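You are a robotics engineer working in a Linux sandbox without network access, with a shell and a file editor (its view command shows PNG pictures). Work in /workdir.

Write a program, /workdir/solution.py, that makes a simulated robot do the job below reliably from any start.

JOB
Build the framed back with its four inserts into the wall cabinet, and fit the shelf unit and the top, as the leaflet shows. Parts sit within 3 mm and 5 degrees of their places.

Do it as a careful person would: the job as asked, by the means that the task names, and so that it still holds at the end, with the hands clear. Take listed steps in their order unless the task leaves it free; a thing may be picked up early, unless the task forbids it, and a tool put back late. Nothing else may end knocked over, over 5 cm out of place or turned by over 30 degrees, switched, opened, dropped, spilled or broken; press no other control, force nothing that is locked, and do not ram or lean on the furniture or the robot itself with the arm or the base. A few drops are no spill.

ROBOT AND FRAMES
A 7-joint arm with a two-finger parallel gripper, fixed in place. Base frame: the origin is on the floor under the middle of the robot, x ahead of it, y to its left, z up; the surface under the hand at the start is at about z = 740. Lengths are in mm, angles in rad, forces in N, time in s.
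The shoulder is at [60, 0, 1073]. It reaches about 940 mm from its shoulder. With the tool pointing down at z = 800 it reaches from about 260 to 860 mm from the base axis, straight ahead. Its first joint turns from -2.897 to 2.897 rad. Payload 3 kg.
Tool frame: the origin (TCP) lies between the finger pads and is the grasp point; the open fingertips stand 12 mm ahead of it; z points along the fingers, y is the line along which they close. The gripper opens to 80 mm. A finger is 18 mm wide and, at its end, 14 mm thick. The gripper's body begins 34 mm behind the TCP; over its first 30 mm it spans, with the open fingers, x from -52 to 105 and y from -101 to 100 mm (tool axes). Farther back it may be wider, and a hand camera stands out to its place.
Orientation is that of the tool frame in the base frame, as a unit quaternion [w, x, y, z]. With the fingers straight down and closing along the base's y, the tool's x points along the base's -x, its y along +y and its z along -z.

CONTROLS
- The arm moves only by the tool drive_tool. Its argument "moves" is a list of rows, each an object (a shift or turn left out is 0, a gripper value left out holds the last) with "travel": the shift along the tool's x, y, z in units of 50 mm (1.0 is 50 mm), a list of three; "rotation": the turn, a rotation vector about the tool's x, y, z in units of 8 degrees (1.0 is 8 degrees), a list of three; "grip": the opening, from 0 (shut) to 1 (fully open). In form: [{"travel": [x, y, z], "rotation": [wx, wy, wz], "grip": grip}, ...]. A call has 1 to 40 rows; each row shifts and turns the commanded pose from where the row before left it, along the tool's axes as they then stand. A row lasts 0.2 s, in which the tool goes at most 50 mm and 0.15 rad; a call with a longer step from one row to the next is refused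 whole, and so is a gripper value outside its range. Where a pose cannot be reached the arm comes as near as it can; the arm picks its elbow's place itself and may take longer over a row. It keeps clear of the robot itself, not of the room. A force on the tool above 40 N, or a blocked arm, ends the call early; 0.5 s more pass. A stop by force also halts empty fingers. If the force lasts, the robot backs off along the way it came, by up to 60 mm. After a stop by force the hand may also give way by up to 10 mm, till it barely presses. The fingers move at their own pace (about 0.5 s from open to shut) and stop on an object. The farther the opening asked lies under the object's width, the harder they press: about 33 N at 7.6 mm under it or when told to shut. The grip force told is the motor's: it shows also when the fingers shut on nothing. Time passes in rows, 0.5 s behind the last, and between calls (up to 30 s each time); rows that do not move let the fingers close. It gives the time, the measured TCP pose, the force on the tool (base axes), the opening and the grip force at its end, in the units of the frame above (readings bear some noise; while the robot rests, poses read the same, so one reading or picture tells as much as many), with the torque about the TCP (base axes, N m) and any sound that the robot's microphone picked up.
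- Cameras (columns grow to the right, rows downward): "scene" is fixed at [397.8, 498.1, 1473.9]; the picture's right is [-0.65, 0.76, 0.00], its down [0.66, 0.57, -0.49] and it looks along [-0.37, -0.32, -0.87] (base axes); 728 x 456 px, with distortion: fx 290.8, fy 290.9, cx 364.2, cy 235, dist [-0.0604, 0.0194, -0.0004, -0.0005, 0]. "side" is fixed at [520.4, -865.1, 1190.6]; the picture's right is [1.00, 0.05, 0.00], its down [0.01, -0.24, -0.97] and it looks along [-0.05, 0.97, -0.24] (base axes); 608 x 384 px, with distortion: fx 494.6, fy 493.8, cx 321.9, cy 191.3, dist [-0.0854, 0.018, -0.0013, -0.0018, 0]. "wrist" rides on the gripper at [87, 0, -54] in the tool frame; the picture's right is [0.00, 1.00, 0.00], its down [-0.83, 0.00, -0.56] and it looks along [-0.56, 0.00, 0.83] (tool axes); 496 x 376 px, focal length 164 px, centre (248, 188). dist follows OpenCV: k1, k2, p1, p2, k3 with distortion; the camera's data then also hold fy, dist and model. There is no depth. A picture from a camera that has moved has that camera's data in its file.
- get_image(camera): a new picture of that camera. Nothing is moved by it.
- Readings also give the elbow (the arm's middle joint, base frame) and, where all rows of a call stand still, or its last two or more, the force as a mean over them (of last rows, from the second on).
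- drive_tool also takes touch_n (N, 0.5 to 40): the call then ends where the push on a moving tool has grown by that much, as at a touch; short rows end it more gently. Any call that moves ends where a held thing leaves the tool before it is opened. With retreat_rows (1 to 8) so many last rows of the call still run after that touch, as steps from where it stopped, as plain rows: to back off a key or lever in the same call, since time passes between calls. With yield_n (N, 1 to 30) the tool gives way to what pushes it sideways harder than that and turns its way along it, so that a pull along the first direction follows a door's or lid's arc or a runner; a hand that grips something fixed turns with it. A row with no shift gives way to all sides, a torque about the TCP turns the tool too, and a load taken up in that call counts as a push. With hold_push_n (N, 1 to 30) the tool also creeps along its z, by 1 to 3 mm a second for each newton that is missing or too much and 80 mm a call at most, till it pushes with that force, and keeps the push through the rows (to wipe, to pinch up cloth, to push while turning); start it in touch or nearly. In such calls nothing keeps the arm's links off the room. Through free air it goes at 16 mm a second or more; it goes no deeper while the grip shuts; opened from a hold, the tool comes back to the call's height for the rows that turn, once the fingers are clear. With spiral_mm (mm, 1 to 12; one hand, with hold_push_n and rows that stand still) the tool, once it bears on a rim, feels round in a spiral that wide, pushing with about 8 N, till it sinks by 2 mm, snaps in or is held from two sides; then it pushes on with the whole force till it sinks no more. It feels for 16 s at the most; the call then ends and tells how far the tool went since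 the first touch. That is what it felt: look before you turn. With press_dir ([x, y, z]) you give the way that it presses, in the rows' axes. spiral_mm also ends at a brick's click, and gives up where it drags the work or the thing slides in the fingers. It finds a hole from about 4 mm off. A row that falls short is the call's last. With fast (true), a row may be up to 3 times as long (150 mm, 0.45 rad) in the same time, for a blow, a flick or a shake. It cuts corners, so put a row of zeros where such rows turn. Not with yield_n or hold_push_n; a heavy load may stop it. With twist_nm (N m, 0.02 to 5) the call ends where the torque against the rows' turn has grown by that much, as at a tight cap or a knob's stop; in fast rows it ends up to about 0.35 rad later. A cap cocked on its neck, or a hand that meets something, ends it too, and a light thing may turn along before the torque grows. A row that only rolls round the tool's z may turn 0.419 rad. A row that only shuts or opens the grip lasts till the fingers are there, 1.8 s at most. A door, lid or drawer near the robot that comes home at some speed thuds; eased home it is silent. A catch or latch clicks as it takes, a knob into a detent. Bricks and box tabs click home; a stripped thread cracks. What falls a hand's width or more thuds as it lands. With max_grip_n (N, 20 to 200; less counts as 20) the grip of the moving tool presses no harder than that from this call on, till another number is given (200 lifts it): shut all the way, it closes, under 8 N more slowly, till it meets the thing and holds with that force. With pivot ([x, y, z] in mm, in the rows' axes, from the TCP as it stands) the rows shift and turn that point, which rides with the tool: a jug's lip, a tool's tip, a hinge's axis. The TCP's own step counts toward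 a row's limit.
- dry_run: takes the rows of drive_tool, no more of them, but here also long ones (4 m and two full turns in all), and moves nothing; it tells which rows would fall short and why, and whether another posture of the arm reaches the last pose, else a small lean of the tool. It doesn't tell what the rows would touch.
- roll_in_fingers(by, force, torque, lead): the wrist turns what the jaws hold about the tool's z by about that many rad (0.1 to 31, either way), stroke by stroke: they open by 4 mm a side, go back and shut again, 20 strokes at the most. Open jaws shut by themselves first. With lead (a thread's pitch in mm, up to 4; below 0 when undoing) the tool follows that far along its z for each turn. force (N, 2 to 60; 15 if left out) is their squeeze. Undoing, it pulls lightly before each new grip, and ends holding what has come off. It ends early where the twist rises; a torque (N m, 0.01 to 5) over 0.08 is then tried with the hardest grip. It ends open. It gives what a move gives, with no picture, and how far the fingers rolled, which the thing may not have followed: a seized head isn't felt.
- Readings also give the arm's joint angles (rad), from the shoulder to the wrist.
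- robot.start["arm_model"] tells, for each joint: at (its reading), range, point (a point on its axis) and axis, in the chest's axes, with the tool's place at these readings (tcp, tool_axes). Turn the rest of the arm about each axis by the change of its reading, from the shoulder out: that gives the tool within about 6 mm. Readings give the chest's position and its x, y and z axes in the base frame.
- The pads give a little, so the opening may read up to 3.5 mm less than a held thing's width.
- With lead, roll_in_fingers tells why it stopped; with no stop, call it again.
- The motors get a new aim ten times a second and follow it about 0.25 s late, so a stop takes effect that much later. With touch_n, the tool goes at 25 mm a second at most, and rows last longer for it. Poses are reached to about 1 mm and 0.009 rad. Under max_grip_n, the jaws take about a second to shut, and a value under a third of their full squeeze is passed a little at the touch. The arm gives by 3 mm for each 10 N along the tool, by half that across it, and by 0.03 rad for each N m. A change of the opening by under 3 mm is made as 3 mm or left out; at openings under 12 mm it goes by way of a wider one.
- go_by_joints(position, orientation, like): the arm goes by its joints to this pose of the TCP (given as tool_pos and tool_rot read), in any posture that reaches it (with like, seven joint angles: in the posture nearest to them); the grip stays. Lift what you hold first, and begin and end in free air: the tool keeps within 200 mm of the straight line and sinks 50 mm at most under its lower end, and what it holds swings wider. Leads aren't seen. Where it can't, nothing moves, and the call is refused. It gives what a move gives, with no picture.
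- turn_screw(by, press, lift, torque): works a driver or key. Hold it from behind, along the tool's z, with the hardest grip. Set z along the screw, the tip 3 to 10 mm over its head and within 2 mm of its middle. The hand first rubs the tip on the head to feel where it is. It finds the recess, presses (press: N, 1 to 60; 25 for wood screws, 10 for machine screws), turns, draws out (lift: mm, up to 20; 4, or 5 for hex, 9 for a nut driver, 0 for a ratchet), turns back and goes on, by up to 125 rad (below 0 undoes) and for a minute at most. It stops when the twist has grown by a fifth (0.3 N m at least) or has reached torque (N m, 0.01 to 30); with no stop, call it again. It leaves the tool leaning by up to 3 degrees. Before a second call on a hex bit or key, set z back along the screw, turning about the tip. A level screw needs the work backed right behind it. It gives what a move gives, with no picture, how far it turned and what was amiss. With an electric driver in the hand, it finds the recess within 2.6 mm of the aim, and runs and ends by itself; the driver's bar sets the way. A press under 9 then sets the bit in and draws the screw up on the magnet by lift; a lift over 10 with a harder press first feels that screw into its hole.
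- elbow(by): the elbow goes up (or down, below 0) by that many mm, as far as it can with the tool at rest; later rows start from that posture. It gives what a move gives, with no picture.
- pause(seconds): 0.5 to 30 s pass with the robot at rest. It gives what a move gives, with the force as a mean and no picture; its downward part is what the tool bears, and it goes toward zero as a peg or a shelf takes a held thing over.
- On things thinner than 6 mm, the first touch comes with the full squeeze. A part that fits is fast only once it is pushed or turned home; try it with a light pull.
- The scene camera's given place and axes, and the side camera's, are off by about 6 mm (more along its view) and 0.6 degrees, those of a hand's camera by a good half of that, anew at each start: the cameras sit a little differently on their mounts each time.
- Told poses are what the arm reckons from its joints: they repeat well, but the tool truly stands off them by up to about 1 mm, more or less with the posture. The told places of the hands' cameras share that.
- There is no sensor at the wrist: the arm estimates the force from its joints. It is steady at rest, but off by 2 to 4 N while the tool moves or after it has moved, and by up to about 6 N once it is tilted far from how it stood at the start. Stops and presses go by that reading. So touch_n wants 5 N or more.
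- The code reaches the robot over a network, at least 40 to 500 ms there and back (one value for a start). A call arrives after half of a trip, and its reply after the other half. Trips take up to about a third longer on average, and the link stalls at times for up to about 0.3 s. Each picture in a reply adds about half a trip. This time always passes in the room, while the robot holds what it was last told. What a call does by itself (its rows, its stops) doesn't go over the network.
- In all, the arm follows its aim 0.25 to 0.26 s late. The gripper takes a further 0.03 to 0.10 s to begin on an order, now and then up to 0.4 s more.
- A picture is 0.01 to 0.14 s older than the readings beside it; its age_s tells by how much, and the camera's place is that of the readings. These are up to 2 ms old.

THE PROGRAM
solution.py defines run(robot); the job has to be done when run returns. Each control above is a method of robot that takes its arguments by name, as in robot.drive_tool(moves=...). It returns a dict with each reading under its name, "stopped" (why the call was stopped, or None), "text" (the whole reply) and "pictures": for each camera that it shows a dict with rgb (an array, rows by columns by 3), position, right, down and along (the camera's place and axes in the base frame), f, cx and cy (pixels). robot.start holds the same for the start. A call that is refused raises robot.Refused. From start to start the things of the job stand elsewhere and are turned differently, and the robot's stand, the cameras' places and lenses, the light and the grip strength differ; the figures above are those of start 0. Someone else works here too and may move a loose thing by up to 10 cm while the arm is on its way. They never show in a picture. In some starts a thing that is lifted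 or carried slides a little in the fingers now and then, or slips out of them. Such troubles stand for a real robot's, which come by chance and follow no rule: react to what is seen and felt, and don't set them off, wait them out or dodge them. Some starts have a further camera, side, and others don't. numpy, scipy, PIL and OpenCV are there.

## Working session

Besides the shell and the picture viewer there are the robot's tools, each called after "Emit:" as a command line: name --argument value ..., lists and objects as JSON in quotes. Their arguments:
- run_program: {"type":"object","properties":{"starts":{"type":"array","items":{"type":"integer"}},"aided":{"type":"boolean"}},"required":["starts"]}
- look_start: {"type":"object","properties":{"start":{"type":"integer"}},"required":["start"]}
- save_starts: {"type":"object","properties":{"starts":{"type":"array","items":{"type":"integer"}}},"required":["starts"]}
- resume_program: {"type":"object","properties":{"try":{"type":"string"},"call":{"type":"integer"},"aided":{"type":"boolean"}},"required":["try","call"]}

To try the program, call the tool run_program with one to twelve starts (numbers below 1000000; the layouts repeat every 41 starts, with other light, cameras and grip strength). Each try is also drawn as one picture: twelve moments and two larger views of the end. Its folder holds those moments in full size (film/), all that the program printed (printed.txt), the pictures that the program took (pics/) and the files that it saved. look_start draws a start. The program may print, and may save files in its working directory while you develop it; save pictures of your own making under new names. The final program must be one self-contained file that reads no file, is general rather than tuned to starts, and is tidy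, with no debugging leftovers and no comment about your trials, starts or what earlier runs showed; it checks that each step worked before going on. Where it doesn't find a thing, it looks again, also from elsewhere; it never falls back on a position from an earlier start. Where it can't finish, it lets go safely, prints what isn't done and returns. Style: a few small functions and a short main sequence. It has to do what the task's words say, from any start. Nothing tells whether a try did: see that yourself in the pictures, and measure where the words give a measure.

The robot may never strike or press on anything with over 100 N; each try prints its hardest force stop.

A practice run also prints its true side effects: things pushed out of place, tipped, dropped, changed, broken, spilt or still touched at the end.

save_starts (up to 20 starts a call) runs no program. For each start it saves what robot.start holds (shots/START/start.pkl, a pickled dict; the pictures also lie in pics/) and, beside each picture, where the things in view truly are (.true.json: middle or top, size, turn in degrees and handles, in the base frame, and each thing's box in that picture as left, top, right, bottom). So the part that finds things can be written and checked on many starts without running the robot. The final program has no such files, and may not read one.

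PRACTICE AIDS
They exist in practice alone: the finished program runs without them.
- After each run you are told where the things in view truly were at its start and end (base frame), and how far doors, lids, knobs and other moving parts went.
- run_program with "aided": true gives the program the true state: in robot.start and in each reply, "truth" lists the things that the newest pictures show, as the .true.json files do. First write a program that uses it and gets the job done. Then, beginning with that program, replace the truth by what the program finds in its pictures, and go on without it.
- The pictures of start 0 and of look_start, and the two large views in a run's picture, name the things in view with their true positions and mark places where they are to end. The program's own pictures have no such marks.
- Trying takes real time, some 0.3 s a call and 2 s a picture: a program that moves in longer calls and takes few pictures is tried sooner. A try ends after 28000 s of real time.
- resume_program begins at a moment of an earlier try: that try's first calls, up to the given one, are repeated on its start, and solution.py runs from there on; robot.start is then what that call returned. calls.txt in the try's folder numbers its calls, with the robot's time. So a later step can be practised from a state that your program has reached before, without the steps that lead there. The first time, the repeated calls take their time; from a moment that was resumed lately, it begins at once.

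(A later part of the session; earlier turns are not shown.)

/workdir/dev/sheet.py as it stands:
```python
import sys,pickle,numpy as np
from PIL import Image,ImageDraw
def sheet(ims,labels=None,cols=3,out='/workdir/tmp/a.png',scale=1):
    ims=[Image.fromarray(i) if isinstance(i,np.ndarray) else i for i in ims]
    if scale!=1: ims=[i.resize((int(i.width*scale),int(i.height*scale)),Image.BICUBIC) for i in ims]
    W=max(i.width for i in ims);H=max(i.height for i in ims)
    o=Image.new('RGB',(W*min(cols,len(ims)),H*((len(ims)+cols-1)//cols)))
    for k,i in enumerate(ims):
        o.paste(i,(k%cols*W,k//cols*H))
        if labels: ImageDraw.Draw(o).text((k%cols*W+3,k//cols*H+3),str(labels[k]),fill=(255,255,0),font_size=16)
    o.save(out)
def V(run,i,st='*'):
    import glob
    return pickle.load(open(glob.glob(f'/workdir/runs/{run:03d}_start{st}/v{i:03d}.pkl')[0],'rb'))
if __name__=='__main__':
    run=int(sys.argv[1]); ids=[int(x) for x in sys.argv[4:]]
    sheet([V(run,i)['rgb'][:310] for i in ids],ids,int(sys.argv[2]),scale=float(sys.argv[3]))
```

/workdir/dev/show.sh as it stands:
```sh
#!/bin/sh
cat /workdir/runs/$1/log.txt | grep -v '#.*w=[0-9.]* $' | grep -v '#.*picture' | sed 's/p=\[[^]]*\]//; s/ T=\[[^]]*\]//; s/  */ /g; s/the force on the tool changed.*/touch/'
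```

```bash
cd /workdir && dev/show.sh 025_start69 | awk '/^STEP 6/{f=1} f' | head -120
```

```text
STEP 6 middle rail
 hold middle rail 3.7 [-25. 0. -25. 0. 0. 0.] [0. 0. 0. 0. 0. 0.]
 travel 27 2 [0, 100]
 watch [('carcass', 0.76), ('middle rail', 0.89), ('top rail', 0.98)]
 far fit 0.90 [ 0.13 0.56 0.33 -0. 0. -0.3 ]
 near fit 0.89 [-0.45 0.07 0.54 -0. 0.04 -0. ]
 gripped 11.8 [ 0.85 0.45 -0.35 0.23 -0.1 -0.19]
 travel 40 3 [100, 0]
 fit middle rail 0.65 [ 0. 0.4 -0.22 -0. -0.07 0.04] 0.72 [-0. 0.4 -1.11 -0. 0.11 0.03]
 fit carcass 0.96 [ 0.76 -0.58 0.36 0. -0. -0.01] 0.96 [ 0.79 -0.63 0.42 0. -0. -0. ]
 fit middle rail 0.72 [ 0. 0.04 -0.02 -0.01 -0.01 0.01] 0.74 [-0. 0.05 -0.04 -0.01 -0.08 0.02]
 fit carcass 0.93 [-0.42 0.09 0.49 0. -0. -0.05] 0.92 [-0.52 0.05 0.77 -0. -0. -0.1 ]
 at [ 0. -0.6 93. 0. ] [ 0.33 -0.63 93.14 0.16 0.08 0.02] 
 at [ 0. -0.6 90. 0. ] [-0.79 -0.94 90.24 0.16 0.08 0.02] 
 at [ 0. -0.6 82. 0. ] [-0.31 -0.29 82.24 0.16 0.08 0.02] 
 fit middle rail 0.73 [ 0. 0. -0.01 -0.01 -0.01 -0. ] 0.74 [-0. -0. 0.03 -0.01 -0.08 -0. ]
 fit carcass 0.94 [ 0.11 -0.31 0.02 0. -0. 0.03] 0.94 [ 0.11 -0.38 0.12 0. -0. 0.03]
 end [-0.61 -0.18 82.44 0.14 0.03 -0.04] left 82.5
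 at [ 0. -0.8 79. 0. ] [ 0.54 -0.49 79.43 0.07 0.29 -0.11] 
 at [ 0. 1.7 76. 0. ] [ 0.3 2.03 77.28 0.03 0.4 -0.11] 
 at [ 0. 0.3 74. 0. ] [-0.04 0.73 74.26 0.14 0.44 -0.11] 
 fit middle rail 0.51 [ 0. -0.01 -0.09 0.01 -0.02 0.2 ] 0.76 [ 0. -0.03 -0.37 -0.01 -2.65 -0.02]
 fit carcass 0.94 [ 0.18 0.04 0.09 0. -0. -0.02] 0.94 [ 0.17 0. 0.17 0. -0. -0.03]
 end [-1.3 0.64 72.79 0.16 2.93 -0.05] left 79.1
 RETRY
 at [ 0. -1.7 86.11 0. ] [-0.89 -1.43 86.25 -0.19 0.08 -0.12] 
 at [ 0. -1.7 83.11 0. ] [-0.03 -1.87 83.09 -0.13 0.23 -0.12] 
 at [ 0. -1.7 79. 0. ] [ 0.2 -1.36 79.84 -0.1 -0.13 -0.12] 
 at [ 0. 0.8 76. 0. ] [-0.32 0.59 76.06 -0.21 -0.17 -0.23] 
 at [ 0. -0.6 74. 0. ] [-0.01 -0.35 74.46 -0.21 -0.17 -0.12] 
 fit middle rail 0.61 [-0. 0.04 -0. -0. 0. 0.07] 0.74 [ 0. 0.03 1.01 -0.01 2.01 -0.03]
 fit carcass 0.95 [-0.09 -0.06 -0.43 0. -0. 0.01] 0.95 [-0.05 -0.04 -0.59 0. -0. 0.03]
 end [ 0.99 -0.18 76.88 -0.1 -2.2 -0.2 ] left 81.6
 RETRY
 at [ 0. -0.1 88.62 0. ] [-0.24 0.45 88.37 0.03 -0.09 -0.16] 
 at [ 0. -0.1 85.62 0. ] [-0.16 0.15 85.67 0.03 -0.09 -0.06] 
 at [ 0. -0.1 79. 0. ] [-0.14 0.3 79.13 0.06 -0.46 -0.06] 
 at [ 0. 2.4 76. 0. ] [ 0.27 2.31 76.58 0.01 -0.35 0.2 ] 
 at [ 0. 1. 74. 0.] [-0.49 1.41 74.48 0.01 -0.35 -0.06] 
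 fit middle rail 0.63 [ 0. -0.16 0.03 -0. 0.01 0.17] 0.77 [ 0. -0.05 0.06 -0. 2.32 0.16]
 fit carcass 0.94 [ 0.01 0.14 0.12 0. -0. 0.03] 0.94 [ 0.01 0.13 0.17 0. -0. 0.03]
 end [ 0.63 1.59 75.56 0.11 -2.72 0.05] left 81.4
 RETRY
 at [ 1. -1.2 88.44 0. ] [ 1.51 -0.37 88.55 0.06 -0.16 0.07] 
 at [ 1. -1.2 85.44 0. ] [ 0.71 -1.28 85.57 -0.04 -0.2 0.07] 
 #334 drive t=597.9 F=[-0.8, 0.9, 0.2] w=11.8 stopped in row 4: touch
 at [ 1. -1.2 79. 0. ] [ 0.82 -0.7 81.38 0.12 -0.01 0.07] STOP
 fit middle rail 0.74 [ 0. 0.03 -0.04 -0.01 -0.01 -0.06] 0.76 [-0. 0.01 -0.35 -0.01 0.15 -0.07]
 fit carcass 0.93 [-0.03 -0.01 0.03 0. 0. -0.03] 0.93 [-0.04 -0.05 0.11 0. -0. -0.04]
 end [ 1.23 -1.39 81.22 0.11 -0.02 -0.03] left 81.3
 RETRY
 at [-1. -1.2 88.28 0. ] [-1.3 -1.64 88.06 0.09 0.11 0.05] 
 at [-1. -1.2 85.28 0. ] [-0.79 -1.06 85.45 0.11 0.36 0.2 ] 
 #340 drive t=605.2 F=[-0.3, -0.8, -0.4] w=11.8 stopped in row 5: touch
 at [-1. -1.2 79. 0. ] [-0.65 -1.26 84.25 0.1 0.36 0.05] STOP
 fit middle rail 0.69 [ 0. -0.08 -0.22 -0. -0.07 -0.04] 0.75 [ 0. -0.03 -0.31 -0.01 -0.74 0.04]
 fit carcass 0.93 [ 0.03 -0.1 0.06 0. -0. -0.01] 0.92 [ 0.03 -0.18 0.19 0. -0. -0.01]
 end [-0.97 -1.13 83.67 0.13 0.88 0.14] left 85.6
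 RETRY
 at [ 0. -2.5 92.58 0. ] [ 0.29 -2.21 92.62 -0.06 0.04 0.1 ] 
 at [ 0. -2.5 89.58 0. ] [-0.09 -1.82 89.6 0.05 0.09 0.09] 
 at [ 0. -2.5 85.28 0. ] [ 0.23 -2.6 85.36 0. 0.19 0.09] 
 at [ 0. -2.5 79. 0. ] [-0.17 -2.22 80.84 0.09 -0.02 0.09] 
 #348 drive t=615.6 F=[-1.9, 0.5, 0.6] w=11.8 stopped in row 3: touch
 at [ 0. 0. 76. 0.] [-0.44 -2.03 80.7 0.05 0.09 0.09] STOP
 fit middle rail 0.75 [ 0. 0.01 0.11 -0.01 0.04 -0.07] 0.75 [ 0. 0.01 0.26 -0.01 0.11 -0.07]
 fit carcass 0.90 [-0.03 0.19 0.1 0. -0. -0. ] 0.90 [-0.04 0.19 0.15 0. -0. -0. ]
 end [-0.14 -2.34 80.76 0.18 -0.04 0.01] left 80.9
 RETRY
 at [ 2.5 -0.8 87.87 0. ] [ 2.47 -1.06 87.32 0.06 0.05 0.02] 
 at [ 2.5 -0.8 84.87 0. ] [ 2.42 -1.12 85.78 0.09 -0.31 0.02] 
 #354 drive t=623.2 F=[0.4, 0.0, -0.4] w=11.8 stopped in row 4: touch
 at [ 2.5 -0.8 79. 0. ] [ 2.15 -0.27 83.17 0.1 -0.06 0.02] STOP
 fit middle rail 0.68 [ 0. 0.04 0.11 -0.01 0.03 0.01] 0.76 [ 0. -0. 0.24 -0.01 1.22 -0.06]
 fit carcass 0.92 [ 0.14 -0.19 0.01 0. -0. -0.01] 0.92 [ 0.14 -0.24 0.09 0. -0. -0.02]
 end [ 2.58 -0.22 83.97 0.06 -1.37 -0.06] left 86.9
 RETRY
 at [-2.5 -0.8 93.92 0. ] [-2.74 -0.92 93.69 -0.17 -0.03 -0.02] 
 at [-2.5 -0.8 90.92 0. ] [-2.89 -0.96 91.09 -0.17 -0.03 -0.13] 
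 at [-2.5 -0.8 84.87 0. ] [-2.48 -0.43 85.44 0.05 0.32 -0.13] 
 #361 drive t=632.6 F=[-1.5, -0.4, -1.1] w=11.8 stopped in row 4: touch
 at [-2.5 -0.8 79. 0. ] [-2.44 -0.26 84.49 0.1 0.21 -0.14] STOP
 fit middle rail 0.68 [ 0. -0.08 -0.23 -0. -0.07 -0.07] 0.76 [ 0. -0.02 -0.24 -0.01 -1.02 0.02]
 fit carcass 0.91 [-0.21 -0.07 0.08 0. -0. 0.02] 0.91 [-0.23 -0.13 0.2 0. -0. 0.01]
 end [-2.75 0.01 83.9 0.15 1.08 -0.09] left 86.2
 RETRY
! put back
 travel 40 3 [0, 100]
 hold middle rail 3.5 [-25. 0. -25. 0. 0. 0.] [0. 0. 0. 0. 0. 0.]
 travel 33 2 [100, 100]
 watch [('carcass', 0.74), ('top rail', 0.98), ('middle rail', 0.9)]
 far fit 0.90 [-0.06 -0.08 0.27 0. 0. -0.03]
 near fit 0.90 [-0.29 0.18 0.22 0. 0.02 -0.09]
 gripped 11.8 [-0.13 -0.7 -0.44 0.07 0.05 0.04]
 travel 34 3 [100, 0]
 fit middle rail 0.68 [ 0. 0.4 -0.23 0. -0.07 0.01] 0.73 [-0. 0.37 -0.88 0. -0.14 -0.01]
 fit carcass 0.85 [ 0.14 0.52 -0.13 0. -0. -0. ] 0.85 [ 0.17 0.56 -0.18 0. -0. -0.01]
 fit middle rail 0.74 [-0. 0. 0. 0.01 -0. 0.01] 0.75 [ 0. 0.01 -0.07 0. 0.04 0.02]
 fit carcass 0.93 [ 0.4 -0.6 0.16 -0. -0. 0.05] 0.93 [ 0.4 -0.65 0.22 -0. -0. 0.07]
 at [ 0. -0.6 93. 0. ] [ 0.43 -0.65 92.52 0.08 -0.32 0.22] 
 at [ 0. -0.6 90. 0. ] [-0.49 -0.74 89.81 0.08 -0.32 0.22] 
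 at [ 0. -0.6 82. 0. ] [-0.75 -0.67 83.73 0.09 -0.06 0.07] 
 fit middle rail 0.72 [ 0. 0.04 -0.19 0.01 -0.06 0.01] 0.77 [ 0. 0.01 -0.06 0. -0.81 -0.02]
 fit carcass 0.93 [-0.14 0.28 0.07 0. 0. -0.03] 0.94 [-0.4 0.4 0.31 -0. -0. -0.05]
 end [-0.01 -0.7 83.22 0.17 -0.95 0.06] left 85.3
 RETRY
 at [ 0. -1.5 92.28 0. ] [ 1.15 -0.83 92.19 0.14 -0.1 0.07] 
 at [ 0. -1.5 89.28 0. ] [ 0.25 -1.39 89.89 0.15 -0.1 0.18] 
 at [ 0. -1.5 82. 0. ] [ 0.06 -1.22 83.43 0.17 -0.46 -0.03] 
 fit middle rail 0.74 [ 0. 0.01 -0.1 0.01 -0.04 0.01] 0.76 [-0. 0.01 0.14 0. -0.52 0. ]
 fit carcass 0.90 [ 0.06 -0.38 0.01 -0. -0. 0.02] 0.90 [ 0.06 -0.4 0.03 0. 0. 0.02]
 end [-0.27 -1.04 83.21 0.18 -0.47 0.07] left 84.2
 at [ 0. -0.8 79. 0. ] [-0.57 -0.57 80.98 0.27 0.16 0.06] 
 #411 drive t=717.0 F=[-2.2, 0.9, 1.5] w=11.8 stopped in row 3: touch
 at [ 0. 1.7 76. 0. ] [-0.29 0.52 80.46 0.17 0.11 0.06] STOP
 fit middle rail 0.77 [0. 0. 0.1 0. 0.03 0. ] 0.77 [ 0. -0. 0.21 0. 0.15 -0. ]
 fit carcass 0.93 [ 0.26 0.2 -0.21 0. 0. -0. ] 0.93 [ 0.46 0.26 -0.67 0. 0. -0.03]
 end [-0.18 -0.28 80.73 0.18 -0. 0.04] left 80.8
 RETRY
 at [ 0. -1.7 87.75 0. ] [ 0.37 -1.89 87.57 0.06 0.1 0.07] 
```

```bash
cd /workdir && dev/show.sh 025_start74 | awk '/^STEP 6/{f=1} f' | head -118 | cut -c1-170
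```

```text
STEP 6 middle rail
 hold middle rail 8.9 [-50. 0. -18. 0. 0. 0.] [0. 0. 0. 0. 0. 0.]
 travel 37 3 [0, 100]
 watch [('carcass', 0.88), ('top rail', 0.98), ('middle rail', 0.9)]
 far fit 0.90 [-1.01 0.57 0.32 -0. 0.01 -0.26]
 near fit 0.90 [-0.46 0.11 0.5 0. 0.02 0.02]
 gripped 11.9 [ 0.21 -0.09 -0.59 -0.08 -0.23 -0.19]
 travel 37 3 [100, 0]
 fit middle rail 0.62 [ 0. 0.09 -0.4 0.01 -0.12 0.01] 0.75 [-0. 0.07 -1.83 -0.01 0.19 -0.01]
 fit carcass 0.94 [-0.59 -0.03 -0.75 0. -0. 0.05] 0.94 [-0.68 0.02 -0.86 0. -0. 0.06]
 fit middle rail 0.78 [-0. -0.03 0.01 0. 0. -0.03] 0.80 [-0. 0.01 -0.46 -0. 0.31 -0.01]
 fit carcass 0.93 [-0.06 -0.05 -0.14 -0. 0. -0.04] 0.94 [-0.16 -0.07 -0.4 -0. 0. -0.07]
 at [ 0. -0.6 93. 0. ] [ 0.3 -0.38 92.79 -0.14 0.18 0.03] 
 at [ 0. -0.6 90. 0. ] [ 0.65 -0.28 89.99 -0.14 0.18 0.03] 
 at [ 0. -0.6 82. 0. ] [-1.15 -1.15 83.59 -0.16 -0.39 0.03] 
 fit middle rail 0.73 [ 0. 0.03 -0.25 0. -0.08 0. ] 0.79 [ 0. 0.05 -0.5 -0. -0.52 0.03]
 fit carcass 0.94 [ 0.19 -0.33 0.24 0. 0. 0.02] 0.94 [ 0.31 -0.36 0.48 0. 0. 0.04]
 end [-0.71 -0.92 82.34 -0.24 -0.75 -0.01] left 84.0
 at [ 0. -0.8 79. 0. ] [-1.19 -0.72 81.28 -0.21 -0.24 -0.12] 
 at [ 0. 1.7 76. 0. ] [-0.36 1.02 78.19 -0.21 -0.24 -0.12] 
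 at [ 0. 0.3 74. 0. ] [-0.54 1.01 75.86 -0.05 -0.27 0.04] 
 fit middle rail 0.47 [ 0. -0.01 -0.08 0.01 -0.02 -0.55] 0.80 [ 0. 0.03 -1.07 -0. -5.2 0.02]
 fit carcass 0.93 [-0.63 1.13 -0.28 0. -0. 0.17] 0.94 [-0.79 1.23 -0.68 -0. 0. 0.18]
 end [ 0.15 0.88 70.61 -0.1 -5.4 -0.21] left 82.2
 RETRY
 at [ 0. -1.7 89.25 0. ] [ 1.07 -0.6 88.74 -0.01 0.03 -0.07] 
 at [ 0. -1.7 86.25 0. ] [ 0.19 -1.56 86.23 -0.01 0.03 -0.07] 
 at [ 0. -1.7 79. 0. ] [ 0.62 -2.38 83.01 -0.08 0.13 -0.07] 
 at [ 0. 0.8 76. 0. ] [ 0.48 -0.57 82.84 -0.24 0.16 -0.22] 
 at [ 0. -0.6 74. 0. ] [ 0.76 -1. 82.7 -0.26 -0.01 -0.06] 
 fit middle rail 0.80 [-0. 0.04 0.02 -0. 0. 0.02] 0.79 [-0. 0.01 1.75 0. -1.13 0.01]
 fit carcass 0.93 [ 0.37 0.16 -0.19 -0. -0. 0.09] 0.93 [ 0.39 0.19 -0.2 -0. 0. 0.11]
 end [ 0.73 -0.62 82.97 -0.34 0.07 -0.16] left 83.2
 RETRY
 at [ 0. -0.1 90.16 0. ] [-0.03 1.7 90.87 0.05 -0.06 -0.14] 
 at [ 0. -0.1 87.16 0. ] [-0.2 1.12 87.3 0.08 0.1 -0.14] 
 #333 drive t=541.6 F=[0.4, -0.7, -0.5] w=11.9 stopped in row 4: touch
 at [ 0. -0.1 79. 0. ] [-0.63 0.02 82.36 0.05 -0.06 -0.14] STOP
 fit middle rail 0.81 [-0. -0.03 0.02 0. 0. -0.02] 0.80 [-0. -0.03 1.7 0. -1.11 -0.01]
 fit carcass 0.92 [-0.24 -0.02 0.1 -0. 0. 0.02] 0.92 [-0.23 -0.02 0.16 -0. 0. 0.03]
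 end [-0.53 0.39 82.54 -0.05 -0. -0.28] left 82.5
 RETRY
 at [ 1. -1.2 89.55 0. ] [ 0.92 -0.34 89.77 -0.01 0.04 -0.17] 
 at [ 1. -1.2 86.55 0. ] [ 0.85 -0.84 86.57 -0.01 0.04 -0.17] 
 #339 drive t=547.9 F=[1.0, -1.7, 0.5] w=11.9 stopped in row 5: touch
 at [ 1. -1.2 79. 0. ] [ 0.75 -1.5 82.88 0.06 -0.06 -0.18] STOP
 fit middle rail 0.81 [ 0. -0. 0.03 0. 0. -0.01] 0.80 [-0. -0.01 1.57 0. -1. -0.01]
 fit carcass 0.95 [ 0.08 0.04 -0.01 -0. 0. 0.05] 0.95 [ 0.11 0.05 0.04 -0. 0. 0.06]
 end [ 0.62 -1.5 82.9 -0. 0.03 -0.25] left 83.0
 RETRY
 at [-1. -1.2 89.96 0. ] [-0.51 -1. 89.86 0.09 0.11 -0.23] 
 at [-1. -1.2 86.96 0. ] [-1.3 -1.06 86.96 0.08 0.1 -0.33] 
 at [-1. -1.2 79. 0. ] [-1.63 -1.55 82.3 -0.11 0.39 -0.22] 
 at [-1. 1.3 76. 0. ] [-1.58 -0. 81.99 -0.31 0.26 -0.37] 
 at [-1. -0.1 74. 0. ] [-1.56 -0.5 81.93 -0.39 0.19 -0.21] 
 fit middle rail 0.82 [ 0. 0.02 0.09 -0. 0.03 0.02] 0.81 [-0. 0.01 1.42 0. -0.63 0.02]
 fit carcass 0.94 [-0.03 0.02 0.24 0. 0. 0.01] 0.94 [0.05 0. 0.41 0. 0. 0.03]
 end [-1.59 -0.71 81.72 -0.3 0.23 -0.19] left 82.2
 RETRY
 at [ 0. -2.5 89.25 0. ] [ 1.88 -0.87 89.38 -0.01 0.07 -0.22] 
 at [ 0. -2.5 86.25 0. ] [ 0.36 -2.12 85.88 -0.01 0.07 -0.22] 
 at [ 0. -2.5 79. 0. ] [ 0.22 -2.01 79.4 0.06 -0.02 -0.22] 
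 at [ 0. 0. 76. 0.] [ 0.06 -1.03 77.91 -0.2 -0.47 -0.46] 
 at [ 0. -1.4 74. 0. ] [ 0.04 -0.92 75.75 -0.17 -0.32 -0.47] 
 fit middle rail 0.79 [ 0. 0. -0.06 0. -0.03 -0.01] 0.79 [-0. 0.03 1.29 -0. -1.24 0. ]
 fit carcass 0.94 [0.25 0.2 0.28 0. 0. 0.02] 0.94 [0.4 0.21 0.52 0. 0. 0.05]
 end [-0.07 -0.56 75.29 -0.17 -0.34 -0.55] left 76.0
 #358 drive t=568.2 F=[1.2, -0.6, 1.0] w=11.9 stopped in row 6: touch
 at [ 0 0 18 0] [-0.71 -0.19 54.13 -0.13 -0.18 -0.41] STOP
 fit middle rail 0.45 [ 0. 0.3 -0.01 -0.01 0. -0.69] 0.69 [ 0. -0.02 -9.08 0.01 -9.62 -0.04]
 fit carcass 0.94 [-0.22 0.44 0.16 0. 0. 0.22] 0.94 [-0.15 0.48 0.27 0. 0. 0.27]
 end [ 3.25 -0.27 37.3 0.08 -9.65 -0.51] left 58.0
 RETRY
 at [ 0. -0.9 65.02 0. ] [-1.08 0.09 64.87 -0.03 0.1 -0.26] 
 at [ 0. -0.9 62.02 0. ] [-0.55 -0.56 63.15 0.01 -0.15 -0.26] 
 #364 drive t=574.4 F=[0.1, 2.1, -0.8] w=11.9 stopped in row 4: touch
 at [ 0. -0.9 18. 0. ] [ 1.05 -0.21 52.75 -0.09 -0.38 -0.09] STOP
 fit middle rail 0.53 [-0. -0.08 -0.01 -0. -0.01 -0.49] 0.84 [ 0. -0.08 -2.52 -0. -9.94 0.01]
 fit carcass 0.93 [-0.51 0.41 0.43 0. 0. 0.32] 0.92 [-0.57 0.53 0.46 0. 0. 0.38]
 end [ 6.05 -0.71 41.65 -0.18 -10.16 -0.44] left 63.4
 RETRY
 at [ 0. 0.7 70.45 0. ] [ 0.05 0.81 70.81 0.04 -0.07 -0.02] 
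 at [ 0. 0.7 67.45 0. ] [ 0.61 0.53 67.43 0.06 -0.05 0.07] 
 at [ 0. 0.7 62.02 0. ] [ 1.04 0.04 64.29 -0.09 -0.87 0.07] 
 #371 drive t=582.1 F=[-1.5, 2.5, 1.7] w=11.9 stopped in row 2: touch
 at [ 0. 0.7 18. 0. ] [ 2.39 -0.61 63.62 -0.25 -1.17 0.33] STOP
 fit middle rail 0.80 [ 0. -0.02 -0.01 -0. -0.01 -0.02] 0.90 [-0. 0.06 4.98 -0. -3.6 0.02]
 fit carcass 0.88 [ 0.03 0.18 -0.14 -0. -0. 0.09] 0.88 [ 0.01 0.23 -0.21 -0. 0. 0.11]
 end [ 3.74 0.56 66.92 -0.19 -4.16 0.09] left 75.9
 RETRY
 at [ 1. -0.4 82.9 0. ] [ 1.15 0.39 84.54 -0.03 -0.16 0.18] 
 at [ 1. -0.4 79.9 0. ] [ 1.04 0.11 81.04 -0.03 -0.16 0.18] 
 at [ 1. -0.4 70.45 0. ] [ 1.25 -1.37 73.71 -0.18 -0.98 0.18] 
 at [ 1. -0.4 67.45 0. ] [ 1.48 -1.54 72.08 -0.21 -1.57 0.16] 
 #379 drive t=591.4 F=[-0.9, 0.7, -0.8] w=11.9 stopped in row 4: touch
 at [ 1. -0.4 62.02 0. ] [ 2.44 -1.96 70.21 -0.36 -2.56 0.24] STOP
 fit middle rail 0.87 [ 0. -0. -0.01 0. -0.01 -0. ] 0.93 [-0. 0.02 4.15 -0. -2.27 0.01]
 fit carcass 0.82 [ 0.01 -0.4 0.25 -0. 0. 0.01] 0.82 [ 0.07 -0.47 0.43 0. 0. -0. ]
 end [ 3.6 -1.84 72.29 -0.4 -4.77 0.21] left 82.6
 RETRY
 at [-1. -0.4 89.6 0. ] [-0.1 -1.64 92.69 -0.27 -2.47 0.25] 
 at [-1. -0.4 86.6 0. ] [ 0.58 -0.23 89.25 -0.18 -2.4 0.22] 
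 at [-1. -0.4 79.9 0. ] [ 0.23 -1.31 82.09 -0.27 -2.47 0.25] 
 at [-1. -0.4 70.45 0. ] [ 0.24 -1.34 73.01 -0.21 -2.56 0.23] 
 #387 drive t=600.8 F=[-2.3, 0.7, -3.4] w=11.9 stopped in row 3: touch
 at [-1. -0.4 67.45 0. ] [ 0.8 -1.1 73.21 -0.5 -2.45 0.04] STOP
 fit middle rail 0.92 [ 0. 0. 0. -0. -0. -0.] 0.93 [-0. -0.01 2.79 -0. -1.47 -0.01]
 fit carcass 0.83 [ 0.43 -0.05 -0.01 -0. -0. -0. ] 0.83 [ 0.47 -0.06 0.03 -0. 0. -0. ]
 end [ 0.74 -0.83 73.29 -0.53 -2.37 0.13] left 78.4
 RETRY
 at [ 0. -1.7 85.44 0. ] [ 0.9 -2.28 87.86 -0.44 -2.28 0.12] 
 at [ 0. -1.7 82.44 0. ] [ 0.98 -1.77 85.27 -0.44 -2.28 0.12] 
 at [ 0. -1.7 70.45 0. ] [ 0.87 -2.18 73.61 -0.53 -2.34 0.15] 
 at [ 0. -1.7 67.45 0. ] [ 1.23 -2.52 72.09 -0.56 -2.94 0.13] 
 #395 drive t=610.1 F=[-2.0, -1.5, -0.1] w=11.9 stopped in row 4: touch
 at [ 0. -1.7 62.02 0. ] [ 1.76 -2.94 71.62 -0.35 -3.13 0.4 ] STOP
 fit middle rail 0.92 [ 0. 0. -0. -0. -0. 0.] 0.93 [-0. -0. 2.61 -0. -1.48 -0. ]
 fit carcass 0.85 [ 0.28 0.23 -0.13 -0. -0. 0.08] 0.86 [ 0.27 0.26 -0.21 -0. -0. 0.1 ]
```

```bash
cd /workdir && dev/show.sh 025_start68 | awk '/^STEP 12/{f=1} f' | head -100 | cut -c1-170
```

```text
STEP 12 top
 hold top 0.6 [ -0. -46. -28. 0. 0. 0.] [0. 0. 0. 0. 0. 0.]
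 travel 40 2 [0, 0]
 watch [('carcass', 0.97), ('top', 0.96)]
 far fit 0.96 [ 0.89 -0.43 0.04 0.01 0. -0. ]
 near fit 0.95 [ 0.03 -0.1 0.24 -0.04 0.01 0.02]
 gripped 11.9 [-0.2 -0.31 0.28 0.01 0.14 -0.09]
 travel 40 3 [0, 0]
 fit top 0.98 [ 0. 0.07 0.12 -0.21 0.07 -0.1 ] 0.98 [ 0. 0.06 0.13 -0.22 0.07 -0.1 ]
 fit top 0.97 [-0. -0.01 -0.03 -0. 0. 0. ] 0.97 [-0. -0.01 -0.03 -0. 0. 0. ]
 at [ 0 0 15 0] [ 0.07 -0.43 14.9 -0.16 -0.03 -0.07] 
 at [ 0 0 12 0] [-0.31 0.34 11.89 -0.16 -0.03 -0.07] 
 #540 drive t=912.3 F=[0.0, 0.0, -0.8] w=11.9 stopped in row 3: touch
 at [ 0 0 -3 0] [-0.26 1.01 9.18 0.21 -0. -0.07] STOP
 #542 drive t=917.3 F=[-2.1, 0.6, -1.6] w=11.9 stopped in row 3: touch
 at [ 0 0 -3 0] [-0.29 0.4 9.16 0.42 0.09 -0.07] STOP
 fit top 0.97 [-0. 0.01 0.22 0.07 -0.08 0. ] 0.97 [-0. 0.01 0.23 0.06 -0.09 -0. ]
 end [-0.33 0.57 9.37 0.16 -0.03 0.04] left 9.6
 RETRY
 at [ 0. -0.9 16.64 0. ] [ 0.85 -0.76 17.94 0.12 -0.02 -0.07] 
 at [ 0. -0.9 13.64 0. ] [-0.42 -0.22 15.24 0.12 -0.02 0.08] 
 #548 drive t=924.1 F=[0.3, -0.7, -1.7] w=11.9 stopped in row 4: touch
 at [ 0. -0.9 -3. 0. ] [-0.32 -0.64 9.29 0.44 0.11 0.08] STOP
 #550 drive t=929.0 F=[-0.3, -1.3, 0.7] w=11.9 stopped in row 3: touch
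 at [ 0. -0.9 -3. 0. ] [-0.75 -0.47 9.24 0.38 -0.04 0.08] STOP
 fit top 0.97 [ 0. -0. 0.1 0.04 0.02 -0. ] 0.97 [ 0. -0.01 0.11 0.03 0.02 -0. ]
 end [-0.78 -0.54 9.33 0.23 -0.03 0.11] left 9.6
 RETRY
 at [ 0. 0.7 16.65 0. ] [ 0.21 0.16 17.97 0.16 -0. 0.08] 
 at [ 0. 0.7 13.65 0. ] [ 0.54 0.94 15.27 0.16 -0. 0.08] 
 #556 drive t=935.8 F=[0.7, -1.0, -1.3] w=11.9 stopped in row 4: touch
 at [ 0. 0.7 -3. 0. ] [-0.76 1.38 9.35 0.26 0.04 0.08] STOP
 #558 drive t=940.7 F=[0.0, -0.1, 0.5] w=11.9 stopped in row 3: touch
 at [ 0. 0.7 -3. 0. ] [-0.52 0.84 9.27 0.16 -0. 0.08] STOP
 fit top 0.97 [-0. 0.01 0.12 -0. -0.01 0. ] 0.97 [-0. 0. 0.13 -0.01 -0.01 0. ]
 end [-0.46 1.24 9.44 0.22 -0.01 0.09] left 9.7
 RETRY
 at [ 1. -0.4 16.71 0. ] [ 1.01 -0.24 18.08 0.15 -0.01 -0.02] 
 at [ 1. -0.4 13.71 0. ] [ 0.8 -0.46 15.48 0.15 -0.01 -0.02] 
 #564 drive t=947.5 F=[0.0, 0.0, -0.4] w=11.9 stopped in row 4: touch
 at [ 1. -0.4 -3. 0. ] [ 0.74 0.03 9.41 0.3 -0.07 0.08] STOP
 #566 drive t=952.6 F=[-0.1, -1.2, -0.7] w=11.9 stopped in row 3: touch
 at [ 1. -0.4 -3. 0. ] [ 0.03 -0.79 9.19 0.41 -0.03 0.08] STOP
 fit top 0.97 [ 0. -0.01 0.17 -0. 0.01 -0.01] 0.97 [-0. -0.02 0.18 -0.01 0.01 -0.01]
 end [ 0.44 -0.04 9.59 0.21 -0.04 0.08] left 9.9
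 RETRY
 at [-1. -0.4 16.92 0. ] [-1.4 -0.38 17.85 0.15 -0. 0.07] 
 at [-1. -0.4 13.92 0. ] [-1.2 -0.17 15.15 0.15 -0. 0.07] 
 #572 drive t=959.2 F=[-0.1, -0.6, -1.4] w=11.9 stopped in row 4: touch
 at [-1. -0.4 -3. 0. ] [-1.27 -0.25 8.95 0.15 -0. 0.07] STOP
 #574 drive t=964.2 F=[0.0, 0.1, 0.1] w=11.9 stopped in row 3: touch
 at [-1. -0.4 -3. 0. ] [-1.43 -0.82 9.27 0.3 -0.06 0.07] STOP
 fit top 0.98 [-0. -0.02 0.16 -0.01 -0.04 -0.01] 0.98 [ 0. -0.02 0.17 -0.01 -0.04 -0.01]
 end [-0.84 -0.27 9.38 0.11 -0.05 0.1 ] left 9.6
 RETRY
 at [ 0. -1.7 16.64 0. ] [ 0.12 -1.15 18.6 0.14 -0.04 0.06] 
 at [ 0. -1.7 13.64 0. ] [ 0.08 -1.42 15.22 0.03 -0.08 0.06] 
 #580 drive t=970.8 F=[0.2, -0.4, -1.2] w=11.9 stopped in row 4: touch
 at [ 0. -1.7 -3. 0. ] [-0.13 -2.15 9.2 0.14 -0.04 0.06] STOP
 #582 drive t=975.7 F=[-1.0, -0.6, 0.1] w=11.9 stopped in row 3: touch
 at [ 0. -1.7 -3. 0. ] [-0.47 -3.03 9.11 0.4 -0.05 0.17] STOP
 fit top 0.97 [0. 0.02 0.2 0.02 0.01 0.01] 0.97 [0. 0.02 0.22 0.01 0.01 0.01]
 end [-0.09 -2.09 9.58 0.23 -0.03 0.18] left 9.9
 RETRY
 at [ 2.5 0. 16.9 0. ] [ 2.65 -0.92 17.82 0.16 -0.03 0.07] 
 at [ 2.5 0. 13.9 0. ] [ 2.26 0.2 15.52 0.16 -0.03 0.18] 
 #588 drive t=982.5 F=[0.7, 0.7, -1.9] w=11.9 stopped in row 3: touch
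 at [ 2.5 0. -3. 0. ] [ 1.9 0.26 9.02 0.16 -0.03 0.18] STOP
 #590 drive t=988.1 F=[0.8, -0.7, -2.0] w=11.9 stopped in row 5: touch
 at [ 2.5 0. -3. 0. ] [ 2.7 -0.54 1.15 -0.05 -0.12 -0.03] STOP
 fit top 0.97 [ 0. -0.01 0.32 -0.1 0.01 0. ] 0.97 [-0. -0.02 0.34 -0.11 0. -0. ]
 end [ 2.56 -0.52 1.42 -0.12 -0.02 -0.01] left 1.6
 travel 36 2 [0, 0]
 fit carcass 0.69 [-0.16 0.71 -0.4 -0. 0. 0.15] 0.69 [-0.05 0.72 -0.61 -0. 0. 0.26]
 seen 0.80 [ 1.62 0.13 1.91 -0.12 -0.08 -0.18]
== state 598
! end
real 1327 s, waiting 1153 s, 598 calls
```

```bash
cd /workdir && dev/show.sh 025_start153 | awk '/^STEP 7/{f=1} f' | head -64 | cut -c1-170; cat dev/rec.py; cat dev/t22.py; cat dev/ex.py
```

```text
STEP 7 shelf unit
 hold shelf unit 14.2 [ 67. -18. -92. -0. 0. -90.] [ 0. 0. 0. -18. 0. 0.]
 travel 40 2 [0, 0]
 watch [('shelf unit', 0.85)]
 far fit 0.85 [-1.13 0.03 0.15 -0.05 -0.03 0.5 ]
 near fit 0.79 [ 0.04 -0.07 -0.24 -0.08 -0.03 0.02]
 gripped 13.4 [ 0.42 -0.19 -2.19 0.77 -0.02 0.17]
 travel 40 2 [0, 0]
 #372 go_by_joints REFUSED it found no way there; nothing moved
 fit shelf unit 0.64 [-0.07 -0.53 -0.28 -1.83 0.44 0.25] 0.64 [-0.08 -0.76 -0.05 -1.96 0.49 0.38]
 fit carcass 0.65 [-0.35 0.67 -0.28 -0. 0. -0.06] 0.65 [-0.35 0.73 -0.3 -0. 0. -0.08]
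 fit shelf unit 0.76 [ 0.12 -0.56 -1.06 -2.56 0.61 0.04] 0.80 [ 0.13 0.26 -1.85 -2.95 0.26 0.23]
 fit carcass 0.70 [-0.27 -0.21 0.13 -0. 0. -0.01] 0.69 [-0.35 -0.21 0.08 0. -0. -0.03]
 at [ 0 0 11 0] [ 0.19 -0.44 10.38 -0.12 0.36 0.1 ] 
 at [0 0 8 0] [-0.16 -0.45 7.69 -0.17 0.26 0.2 ] 
 #385 drive t=701.5 F=[-0.9, 1.3, -1.3] w=9.6 stopped in row 4: touch
 at [ 0 0 -3 0] [-0.11 -0.16 4.77 -0.05 -0.04 0.09] STOP
 at [ 0 0 -3 0] [ 0.38 -1.81 2.65 0.16 -0.14 0.09] 
 fit shelf unit 0.64 [-0.05 0.45 0.84 1.06 -0.4 0.07] 0.03 [-0.02 0.01 -0.05 0.02 0.09 0.01]
 fit carcass 0.76 [ 0.51 0.23 0.02 -0. 0. 0.04] 0.76 [ 0.53 0.2 0.02 -0. 0. 0.05]
 end [ 1.04 0.79 4.14 1.19 -0.42 0.02] left 5.5
 RETRY
 at [ 0. -0.9 12.51 0. ] [ 0.2 0.31 13.28 0.16 -0.07 0.08] 
 at [ 0. -0.9 9.51 0. ] [ 0.24 -0.51 10.27 0.26 -0.11 0.08] 
 #393 drive t=714.4 F=[-1.5, 1.0, -1.5] w=9.6 stopped in row 5: touch
 at [ 0. -0.9 -3. 0. ] [-0.4 -0.46 3.26 0.31 -0. -0.03] STOP
 #395 drive t=719.4 F=[-0.6, 1.1, 3.4] w=9.6 stopped in row 3: touch
 at [ 0. -0.9 -3. 0. ] [-0.25 -0.32 2.41 -0.11 0.18 -0.02] STOP
 fit shelf unit 0.72 [-0.27 0.64 0.83 1.13 -0.09 0.17] 0.07 [ 0.13 -0.11 0.21 -0.18 -0.49 -0.04]
 fit carcass 0.76 [-0.46 -0.23 -0.04 -0. 0. -0.01] 0.76 [-0.47 -0.24 -0.06 -0. 0. -0.01]
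 end [-0.67 1.98 3.73 1.11 0.14 0.1 ] left 4.7
 RETRY
 at [ 0. 0.7 11.67 0. ] [-0.42 1.27 12.84 0.11 0. 0.15] 
 at [0. 0.7 8.67 0. ] [ 0.3 0.77 10.03 0.26 0.06 0.15] 
 #401 drive t=726.6 F=[-0.8, 1.2, 2.1] w=9.6 stopped in row 5: touch
 at [ 0. 0.7 -3. 0. ] [ 0.18 -0.19 3.62 0.37 0.01 0.15] STOP
 #403 drive t=731.8 F=[-2.2, 0.7, 2.1] w=9.6 stopped in row 4: touch
 at [ 0. 0.7 -3. 0. ] [-0.13 1.49 3.63 0.21 -0.04 0.15] STOP
 fit shelf unit 0.70 [-0.16 0.35 0.41 0.63 0.23 0.08] 0.70 [-0.15 0.18 0.88 0.61 0.41 0.05]
 fit carcass 0.77 [-0.09 -0.22 -0.12 -0. -0. -0.01] 0.77 [-0.1 -0.17 -0.09 -0. 0. -0.02]
 end [-0.83 2.61 4.03 0.92 0.28 0.2 ] left 5.0
 RETRY
 at [ 1. -0.4 12.02 0. ] [ 0.2 -0.26 13.67 0.28 0.06 0.09] 
 at [ 1. -0.4 9.02 0. ] [ 0.87 -1.24 11.11 -0.12 -0.01 0.08] 
 #409 drive t=738.5 F=[0.1, 1.4, -0.5] w=9.6 stopped in row 4: touch
 at [ 1. -0.4 -3. 0. ] [ 0.82 -0.75 5.81 -0.12 -0.01 0.08] STOP
 #411 drive t=743.9 F=[-0.6, 2.1, 1.6] w=9.6 stopped in row 5: touch
 at [ 1. -0.4 -3. 0. ] [ 0.61 -2.35 3.81 -0.08 0.09 -0.02] STOP
 fit shelf unit 0.66 [ 0.1 0.06 0.31 0.24 0.05 -0.06] 0.60 [ 0.01 0.03 0.84 0.09 0.28 -0. ]
 fit carcass 0.73 [-0.58 0.44 0. 0. 0. -0.15] 0.73 [-0.68 0.53 -0.01 0. -0. -0.15]
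 end [-0.1 -0.82 4.4 0.17 0.17 -0.07] left 4.7
 RETRY
 at [-1. -0.4 11.73 0. ] [-0.01 -0.8 11.34 0.12 0.04 0.07] 
 at [-1. -0.4 8.73 0. ] [-1.66 0.26 8.54 0.12 0.04 0.07] 
 #417 drive t=750.5 F=[-1.4, 1.5, 0.7] w=9.6 stopped in row 4: touch
 at [-1. -0.4 -3. 0. ] [-0.65 -0.88 4.33 0.22 -0.01 0.07] STOP
 #419 drive t=755.5 F=[-0.3, -0.2, 2.8] w=9.6 stopped in row 4: touch
 at [-1. -0.4 -3. 0. ] [-0.98 -0.34 4.24 0.12 0.04 0.07] STOP
 fit shelf unit 0.72 [-0.03 0.13 0.2 0.4 0.08 -0. ] 0.73 [ 0.16 -0.16 -0.22 1.02 0.15 -0.08]
 fit carcass 0.75 [-0.36 0.3 -0.09 0. -0. 0. ] 0.76 [-0.5 0.37 -0.26 0. -0. 0.03]
 end [-1.75 0.48 4.52 0.55 0.17 0.02] left 5.1
 RETRY
 at [ 0. -1.7 12.12 0. ] [-0.24 -2.08 14.04 -0.09 -0.11 0.26] 
 at [ 0. -1.7 9.12 0. ] [ 0.23 -1.73 11.01 0.12 -0.2 0.16] 
"""Dev wrapper: records every call and reply."""
import os; os.environ['OMP_NUM_THREADS']='1'
import sys,pickle,time,traceback,numpy as np
np.set_printoptions(suppress=True,precision=2,linewidth=170)
class Rec:
    def __init__(s,robot):
        s.robot=robot; s.start=robot.start; s.Refused=robot.Refused; s.f=open('calls.pkl','wb'); s.n=0; s.t0=time.time(); s.wait=0
        pickle.dump(('start',{},dict(robot.start)),s.f)
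    def __getattr__(s,name):
        def call(**kw):
            t=time.time(); s.n+=1
            try: r=getattr(s.robot,name)(**kw)
            except s.Refused as e:
                pickle.dump((name,kw,str(e)),s.f); print(f'  #{s.n} {name} REFUSED',e); raise
            s.wait+=time.time()-t
            pickle.dump((name,kw,dict(r)),s.f); s.f.flush()
            if name not in('get_image','pause'):
                print(f"""  #{s.n} {name[:5]} t={r.get('clock')} p={r.get('tool_pos')} F={r.get("wrist_force")} T={r.get("torque")} w={r.get('gripper_width')} {(r.get('stopped') or '')[:60]}""")
            elif name=='get_image': print(f'  #{s.n} picture')
            return r
        return call
def wrap(fn,robot):
    out=sys.stdout; sys.stdout=open('log.txt','w',buffering=1); r=Rec(robot)
    try: fn(r)
    except Exception: traceback.print_exc(file=sys.stdout); print(traceback.format_exc()[-300:],file=out)
    print('real %.0f s, waiting %.0f s, %d calls'%(time.time()-r.t0,r.wait,r.n))
    sys.stdout=out
    print(''.join(l for l in open('log.txt') if l.startswith(('!','real','Not done')))[-600:])
def load(d):
    L=[]
    with open(d+'/calls.pkl','rb') as f:
        while True:
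            try: L.append(pickle.load(f))
            except EOFError: return L
def save(robot,arm,scene,**extra):
    """state for resume_program, by call number"""
    idx=lambda c: None if c is None else 'arm' if c is arm else scene.index(c)
    one=lambda t: t and (t.name,t.place,idx(t.carrier))
    pickle.dump(dict(v=2,mount=arm.mount,aim=arm.aim,load=one(arm.load),home=one(arm.home),scene=[one(t) for t in scene],extra=extra),open(f'state{robot.n}.pkl','wb'))
    print('== state',robot.n)
def restore(arm,path):
    import sol
    SH={v:k for k,v in sol.NAMES.items()}
    S=pickle.load(open(path,'rb')); arm.mount[:]=S['mount']; arm.aim=S['aim']
    if 'v' not in S:
        scene=[sol.Thing(SH[n],T) for n,T,d in S['scene']]
        for t,(n,T,d) in zip(scene,S['scene']):
            if d.get('seat') is not None: t.carrier,t.place=scene[0],d['seat']
            elif t.shape in sol.FLAT:
                t.carrier=[r for r in scene if r.shape is (sol.INSERT_RACK if t.shape is sol.INSERT else sol.POST_RACK)][0]; t.pose=T
                t.place=min((p for s,p in sol.CONTENTS[t.carrier.shape]),key=lambda p:np.linalg.norm((p-t.place)[:3,3]))
        return scene,S['extra']
    scene=[sol.Thing(SH[n],T) for n,T,c in S['scene']]
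    car=lambda c: None if c is None else arm if c=='arm' else scene[c]
    for t,(n,T,c) in zip(scene,S['scene']): t.carrier=car(c)
    arm.load,arm.home=[x and sol.Thing(SH[x[0]],x[1],car(x[2])) for x in (S['load'],S['home'])]
    return scene,S['extra']
from dv import *
run=sys.argv[1]; step=int(sys.argv[2]); which=[int(a) for a in sys.argv[3:]]
vs=pics(run,step,which or None)
print(step_pics(run,step))
sheet([cv2.resize(v.image.clip(0,255).astype('u1'),None,fx=2,fy=2,interpolation=cv2.INTER_CUBIC)[:640] for v in vs],None,2)
import rec
from sol import *
class Ex:
    """experiment helper: positions of the held part relative to its seat, in carcass axes"""
    def __init__(s,arm,scene,seat):
        s.arm,s.scene,s.seat,s.carcass=arm,scene,seat,scene[0]; s.o=pose(*seat[:3,3])
    def tool(s,*p): return s.carcass.pose@s.o@pose(*p)@inv(s.o)@s.seat@inv(s.arm.load.pose)
    def at(s): return offset(s.carcass.pose@s.o,s.arm.tool@s.arm.load.pose@inv(s.seat)@s.o)
    def go(s,*ps,**kw):
        r=s.arm.slide(*[s.tool(*p) for p in ps],**kw)
        R=s.carcass.pose[:3,:3].T
        print('  want',ps[-1],'is',s.at(),'F',R@s.arm.force); return r
    def check(s,update=False):
        arm=s.arm; v=arm.look(); t=Thing('r',arm.load.shape,arm.tool@arm.load.pose); c=Thing('c',CARCASS,s.carcass.pose)
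        print('hand %.2f'%fit(t,[v],s.scene,(1,1,2,.3,3,.3),arm.tool),offset(arm.load.pose,inv(arm.tool)@t.pose),'carc %.2f'%fit(c,[v],[t]+s.scene[1:],(2,2,.3,.1,.1,1)),offset(s.carcass.pose,c.pose))
        if update: arm.load.pose=inv(arm.tool)@t.pose
    def hover(s,*p):
        T=s.tool(*p); _,q=reach(T,(max(40,225-s.seat[2,3]-p[2]),20),s.arm.opening,s.scene)
        travel(s.arm,q,s.scene); observe(s.arm,s.scene); s.arm.lag[:]=0
        s.arm.slide(s.tool(*p),step=25); observe(s.arm,s.scene)
    def down(s,heights,*p,**kw): return approach(s.arm,s.carcass.pose@s.o@pose(*p)@inv(s.o)@s.seat,heights,**kw)
def fresh(scene,shape): return [t for t in scene if t.shape is shape and t.seat is None][-1]
```

```bash
cd /workdir && cat dev/dv.py; cd dev && python t22.py 025_start74 6 3 5 6 10 11 13
```

```text
import os; os.environ['OMP_NUM_THREADS']='1'; os.environ['OPENBLAS_NUM_THREADS']='1'
import sys; sys.path.insert(0,'/workdir/dev')
from sol import *
import sol, time, pickle, glob
from sheet import sheet, V
np.set_printoptions(suppress=True,precision=2,linewidth=170)
def pp(T): return np.r_[T[:3,3],Rotation.from_matrix(T[:3,:3]).as_euler('xyz',degrees=True)]
def draw(v,things,scene=None,z=2,box=None,col=(0,255,0)):
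    im=cv2.resize(v.image.clip(0,255).astype('u1'),None,fx=z,fy=z,interpolation=cv2.INTER_CUBIC)
    for t in things:
        if t.pose is None: continue
        u=Edges(v,t,things if scene is None else scene,np.eye(4)).pixels
        for p in u: cv2.circle(im,(int((p[0]+.5)*z*16-8),int((p[1]+.5)*z*16-8)),8,col,-1,cv2.LINE_AA,4)
    return im[:310*z] if box is None else im[box[1]*z:box[3]*z,box[0]*z:box[2]*z]

import rec
def views_of(d,mount=None,idx=False):
    L=rec.load(glob.glob('/workdir/runs/'+d)[0]); out={}; mount=MOUNT.copy() if mount is None else mount
    for n,(name,kw,r) in enumerate(L):
        if isinstance(r,str): continue
        if name=='get_image' and kw['camera']=='wrist': out[n]=View(r['pictures']['wrist'],last['tool_pos'],last['gripper_width'],mount)
        elif 'tool_pos' in r: last=r
    return out if idx else list(out.values())
def step_pics(run,step):
    """call numbers of the pictures in a step"""
    out=[];on=False
    for l in open(f'/workdir/runs/{run}/log.txt'):
        if l.startswith('STEP'): on=int(l.split()[1])==step
        if on and l.strip().endswith('picture'): out.append(int(l.split()[0][1:]))
    return out
class A_: 
    def __init__(s): s.mount=MOUNT.copy()
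def state(run,n=None):
    fs=sorted(glob.glob(f'/workdir/runs/{run}/state*.pkl'),key=lambda f:int(f.split('state')[-1][:-4]))
    if n is not None: fs=[f for f in fs if int(f.split('state')[-1][:-4])<=n]
    a=A_(); sc,ex=rec.restore(a,fs[-1]); return a,sc
def pics(run,step,which=None):
    a,sc=state(run); vs=views_of(run,a.mount,True); ids=step_pics(run,step)
    return [vs[i] for i in (ids if which is None else [ids[k] for k in which])]
[293, 296, 305, 308, 311, 316, 321, 329, 335, 341, 349, 357, 360, 366, 373, 381, 389, 397, 405, 413, 431, 434, 447, 450, 459, 462, 465, 470, 476, 481, 489, 497, 505, 513, 519, 525, 534, 551, 554, 563, 566, 569, 574, 580, 584, 592, 600, 608, 616, 624, 632, 640]
```

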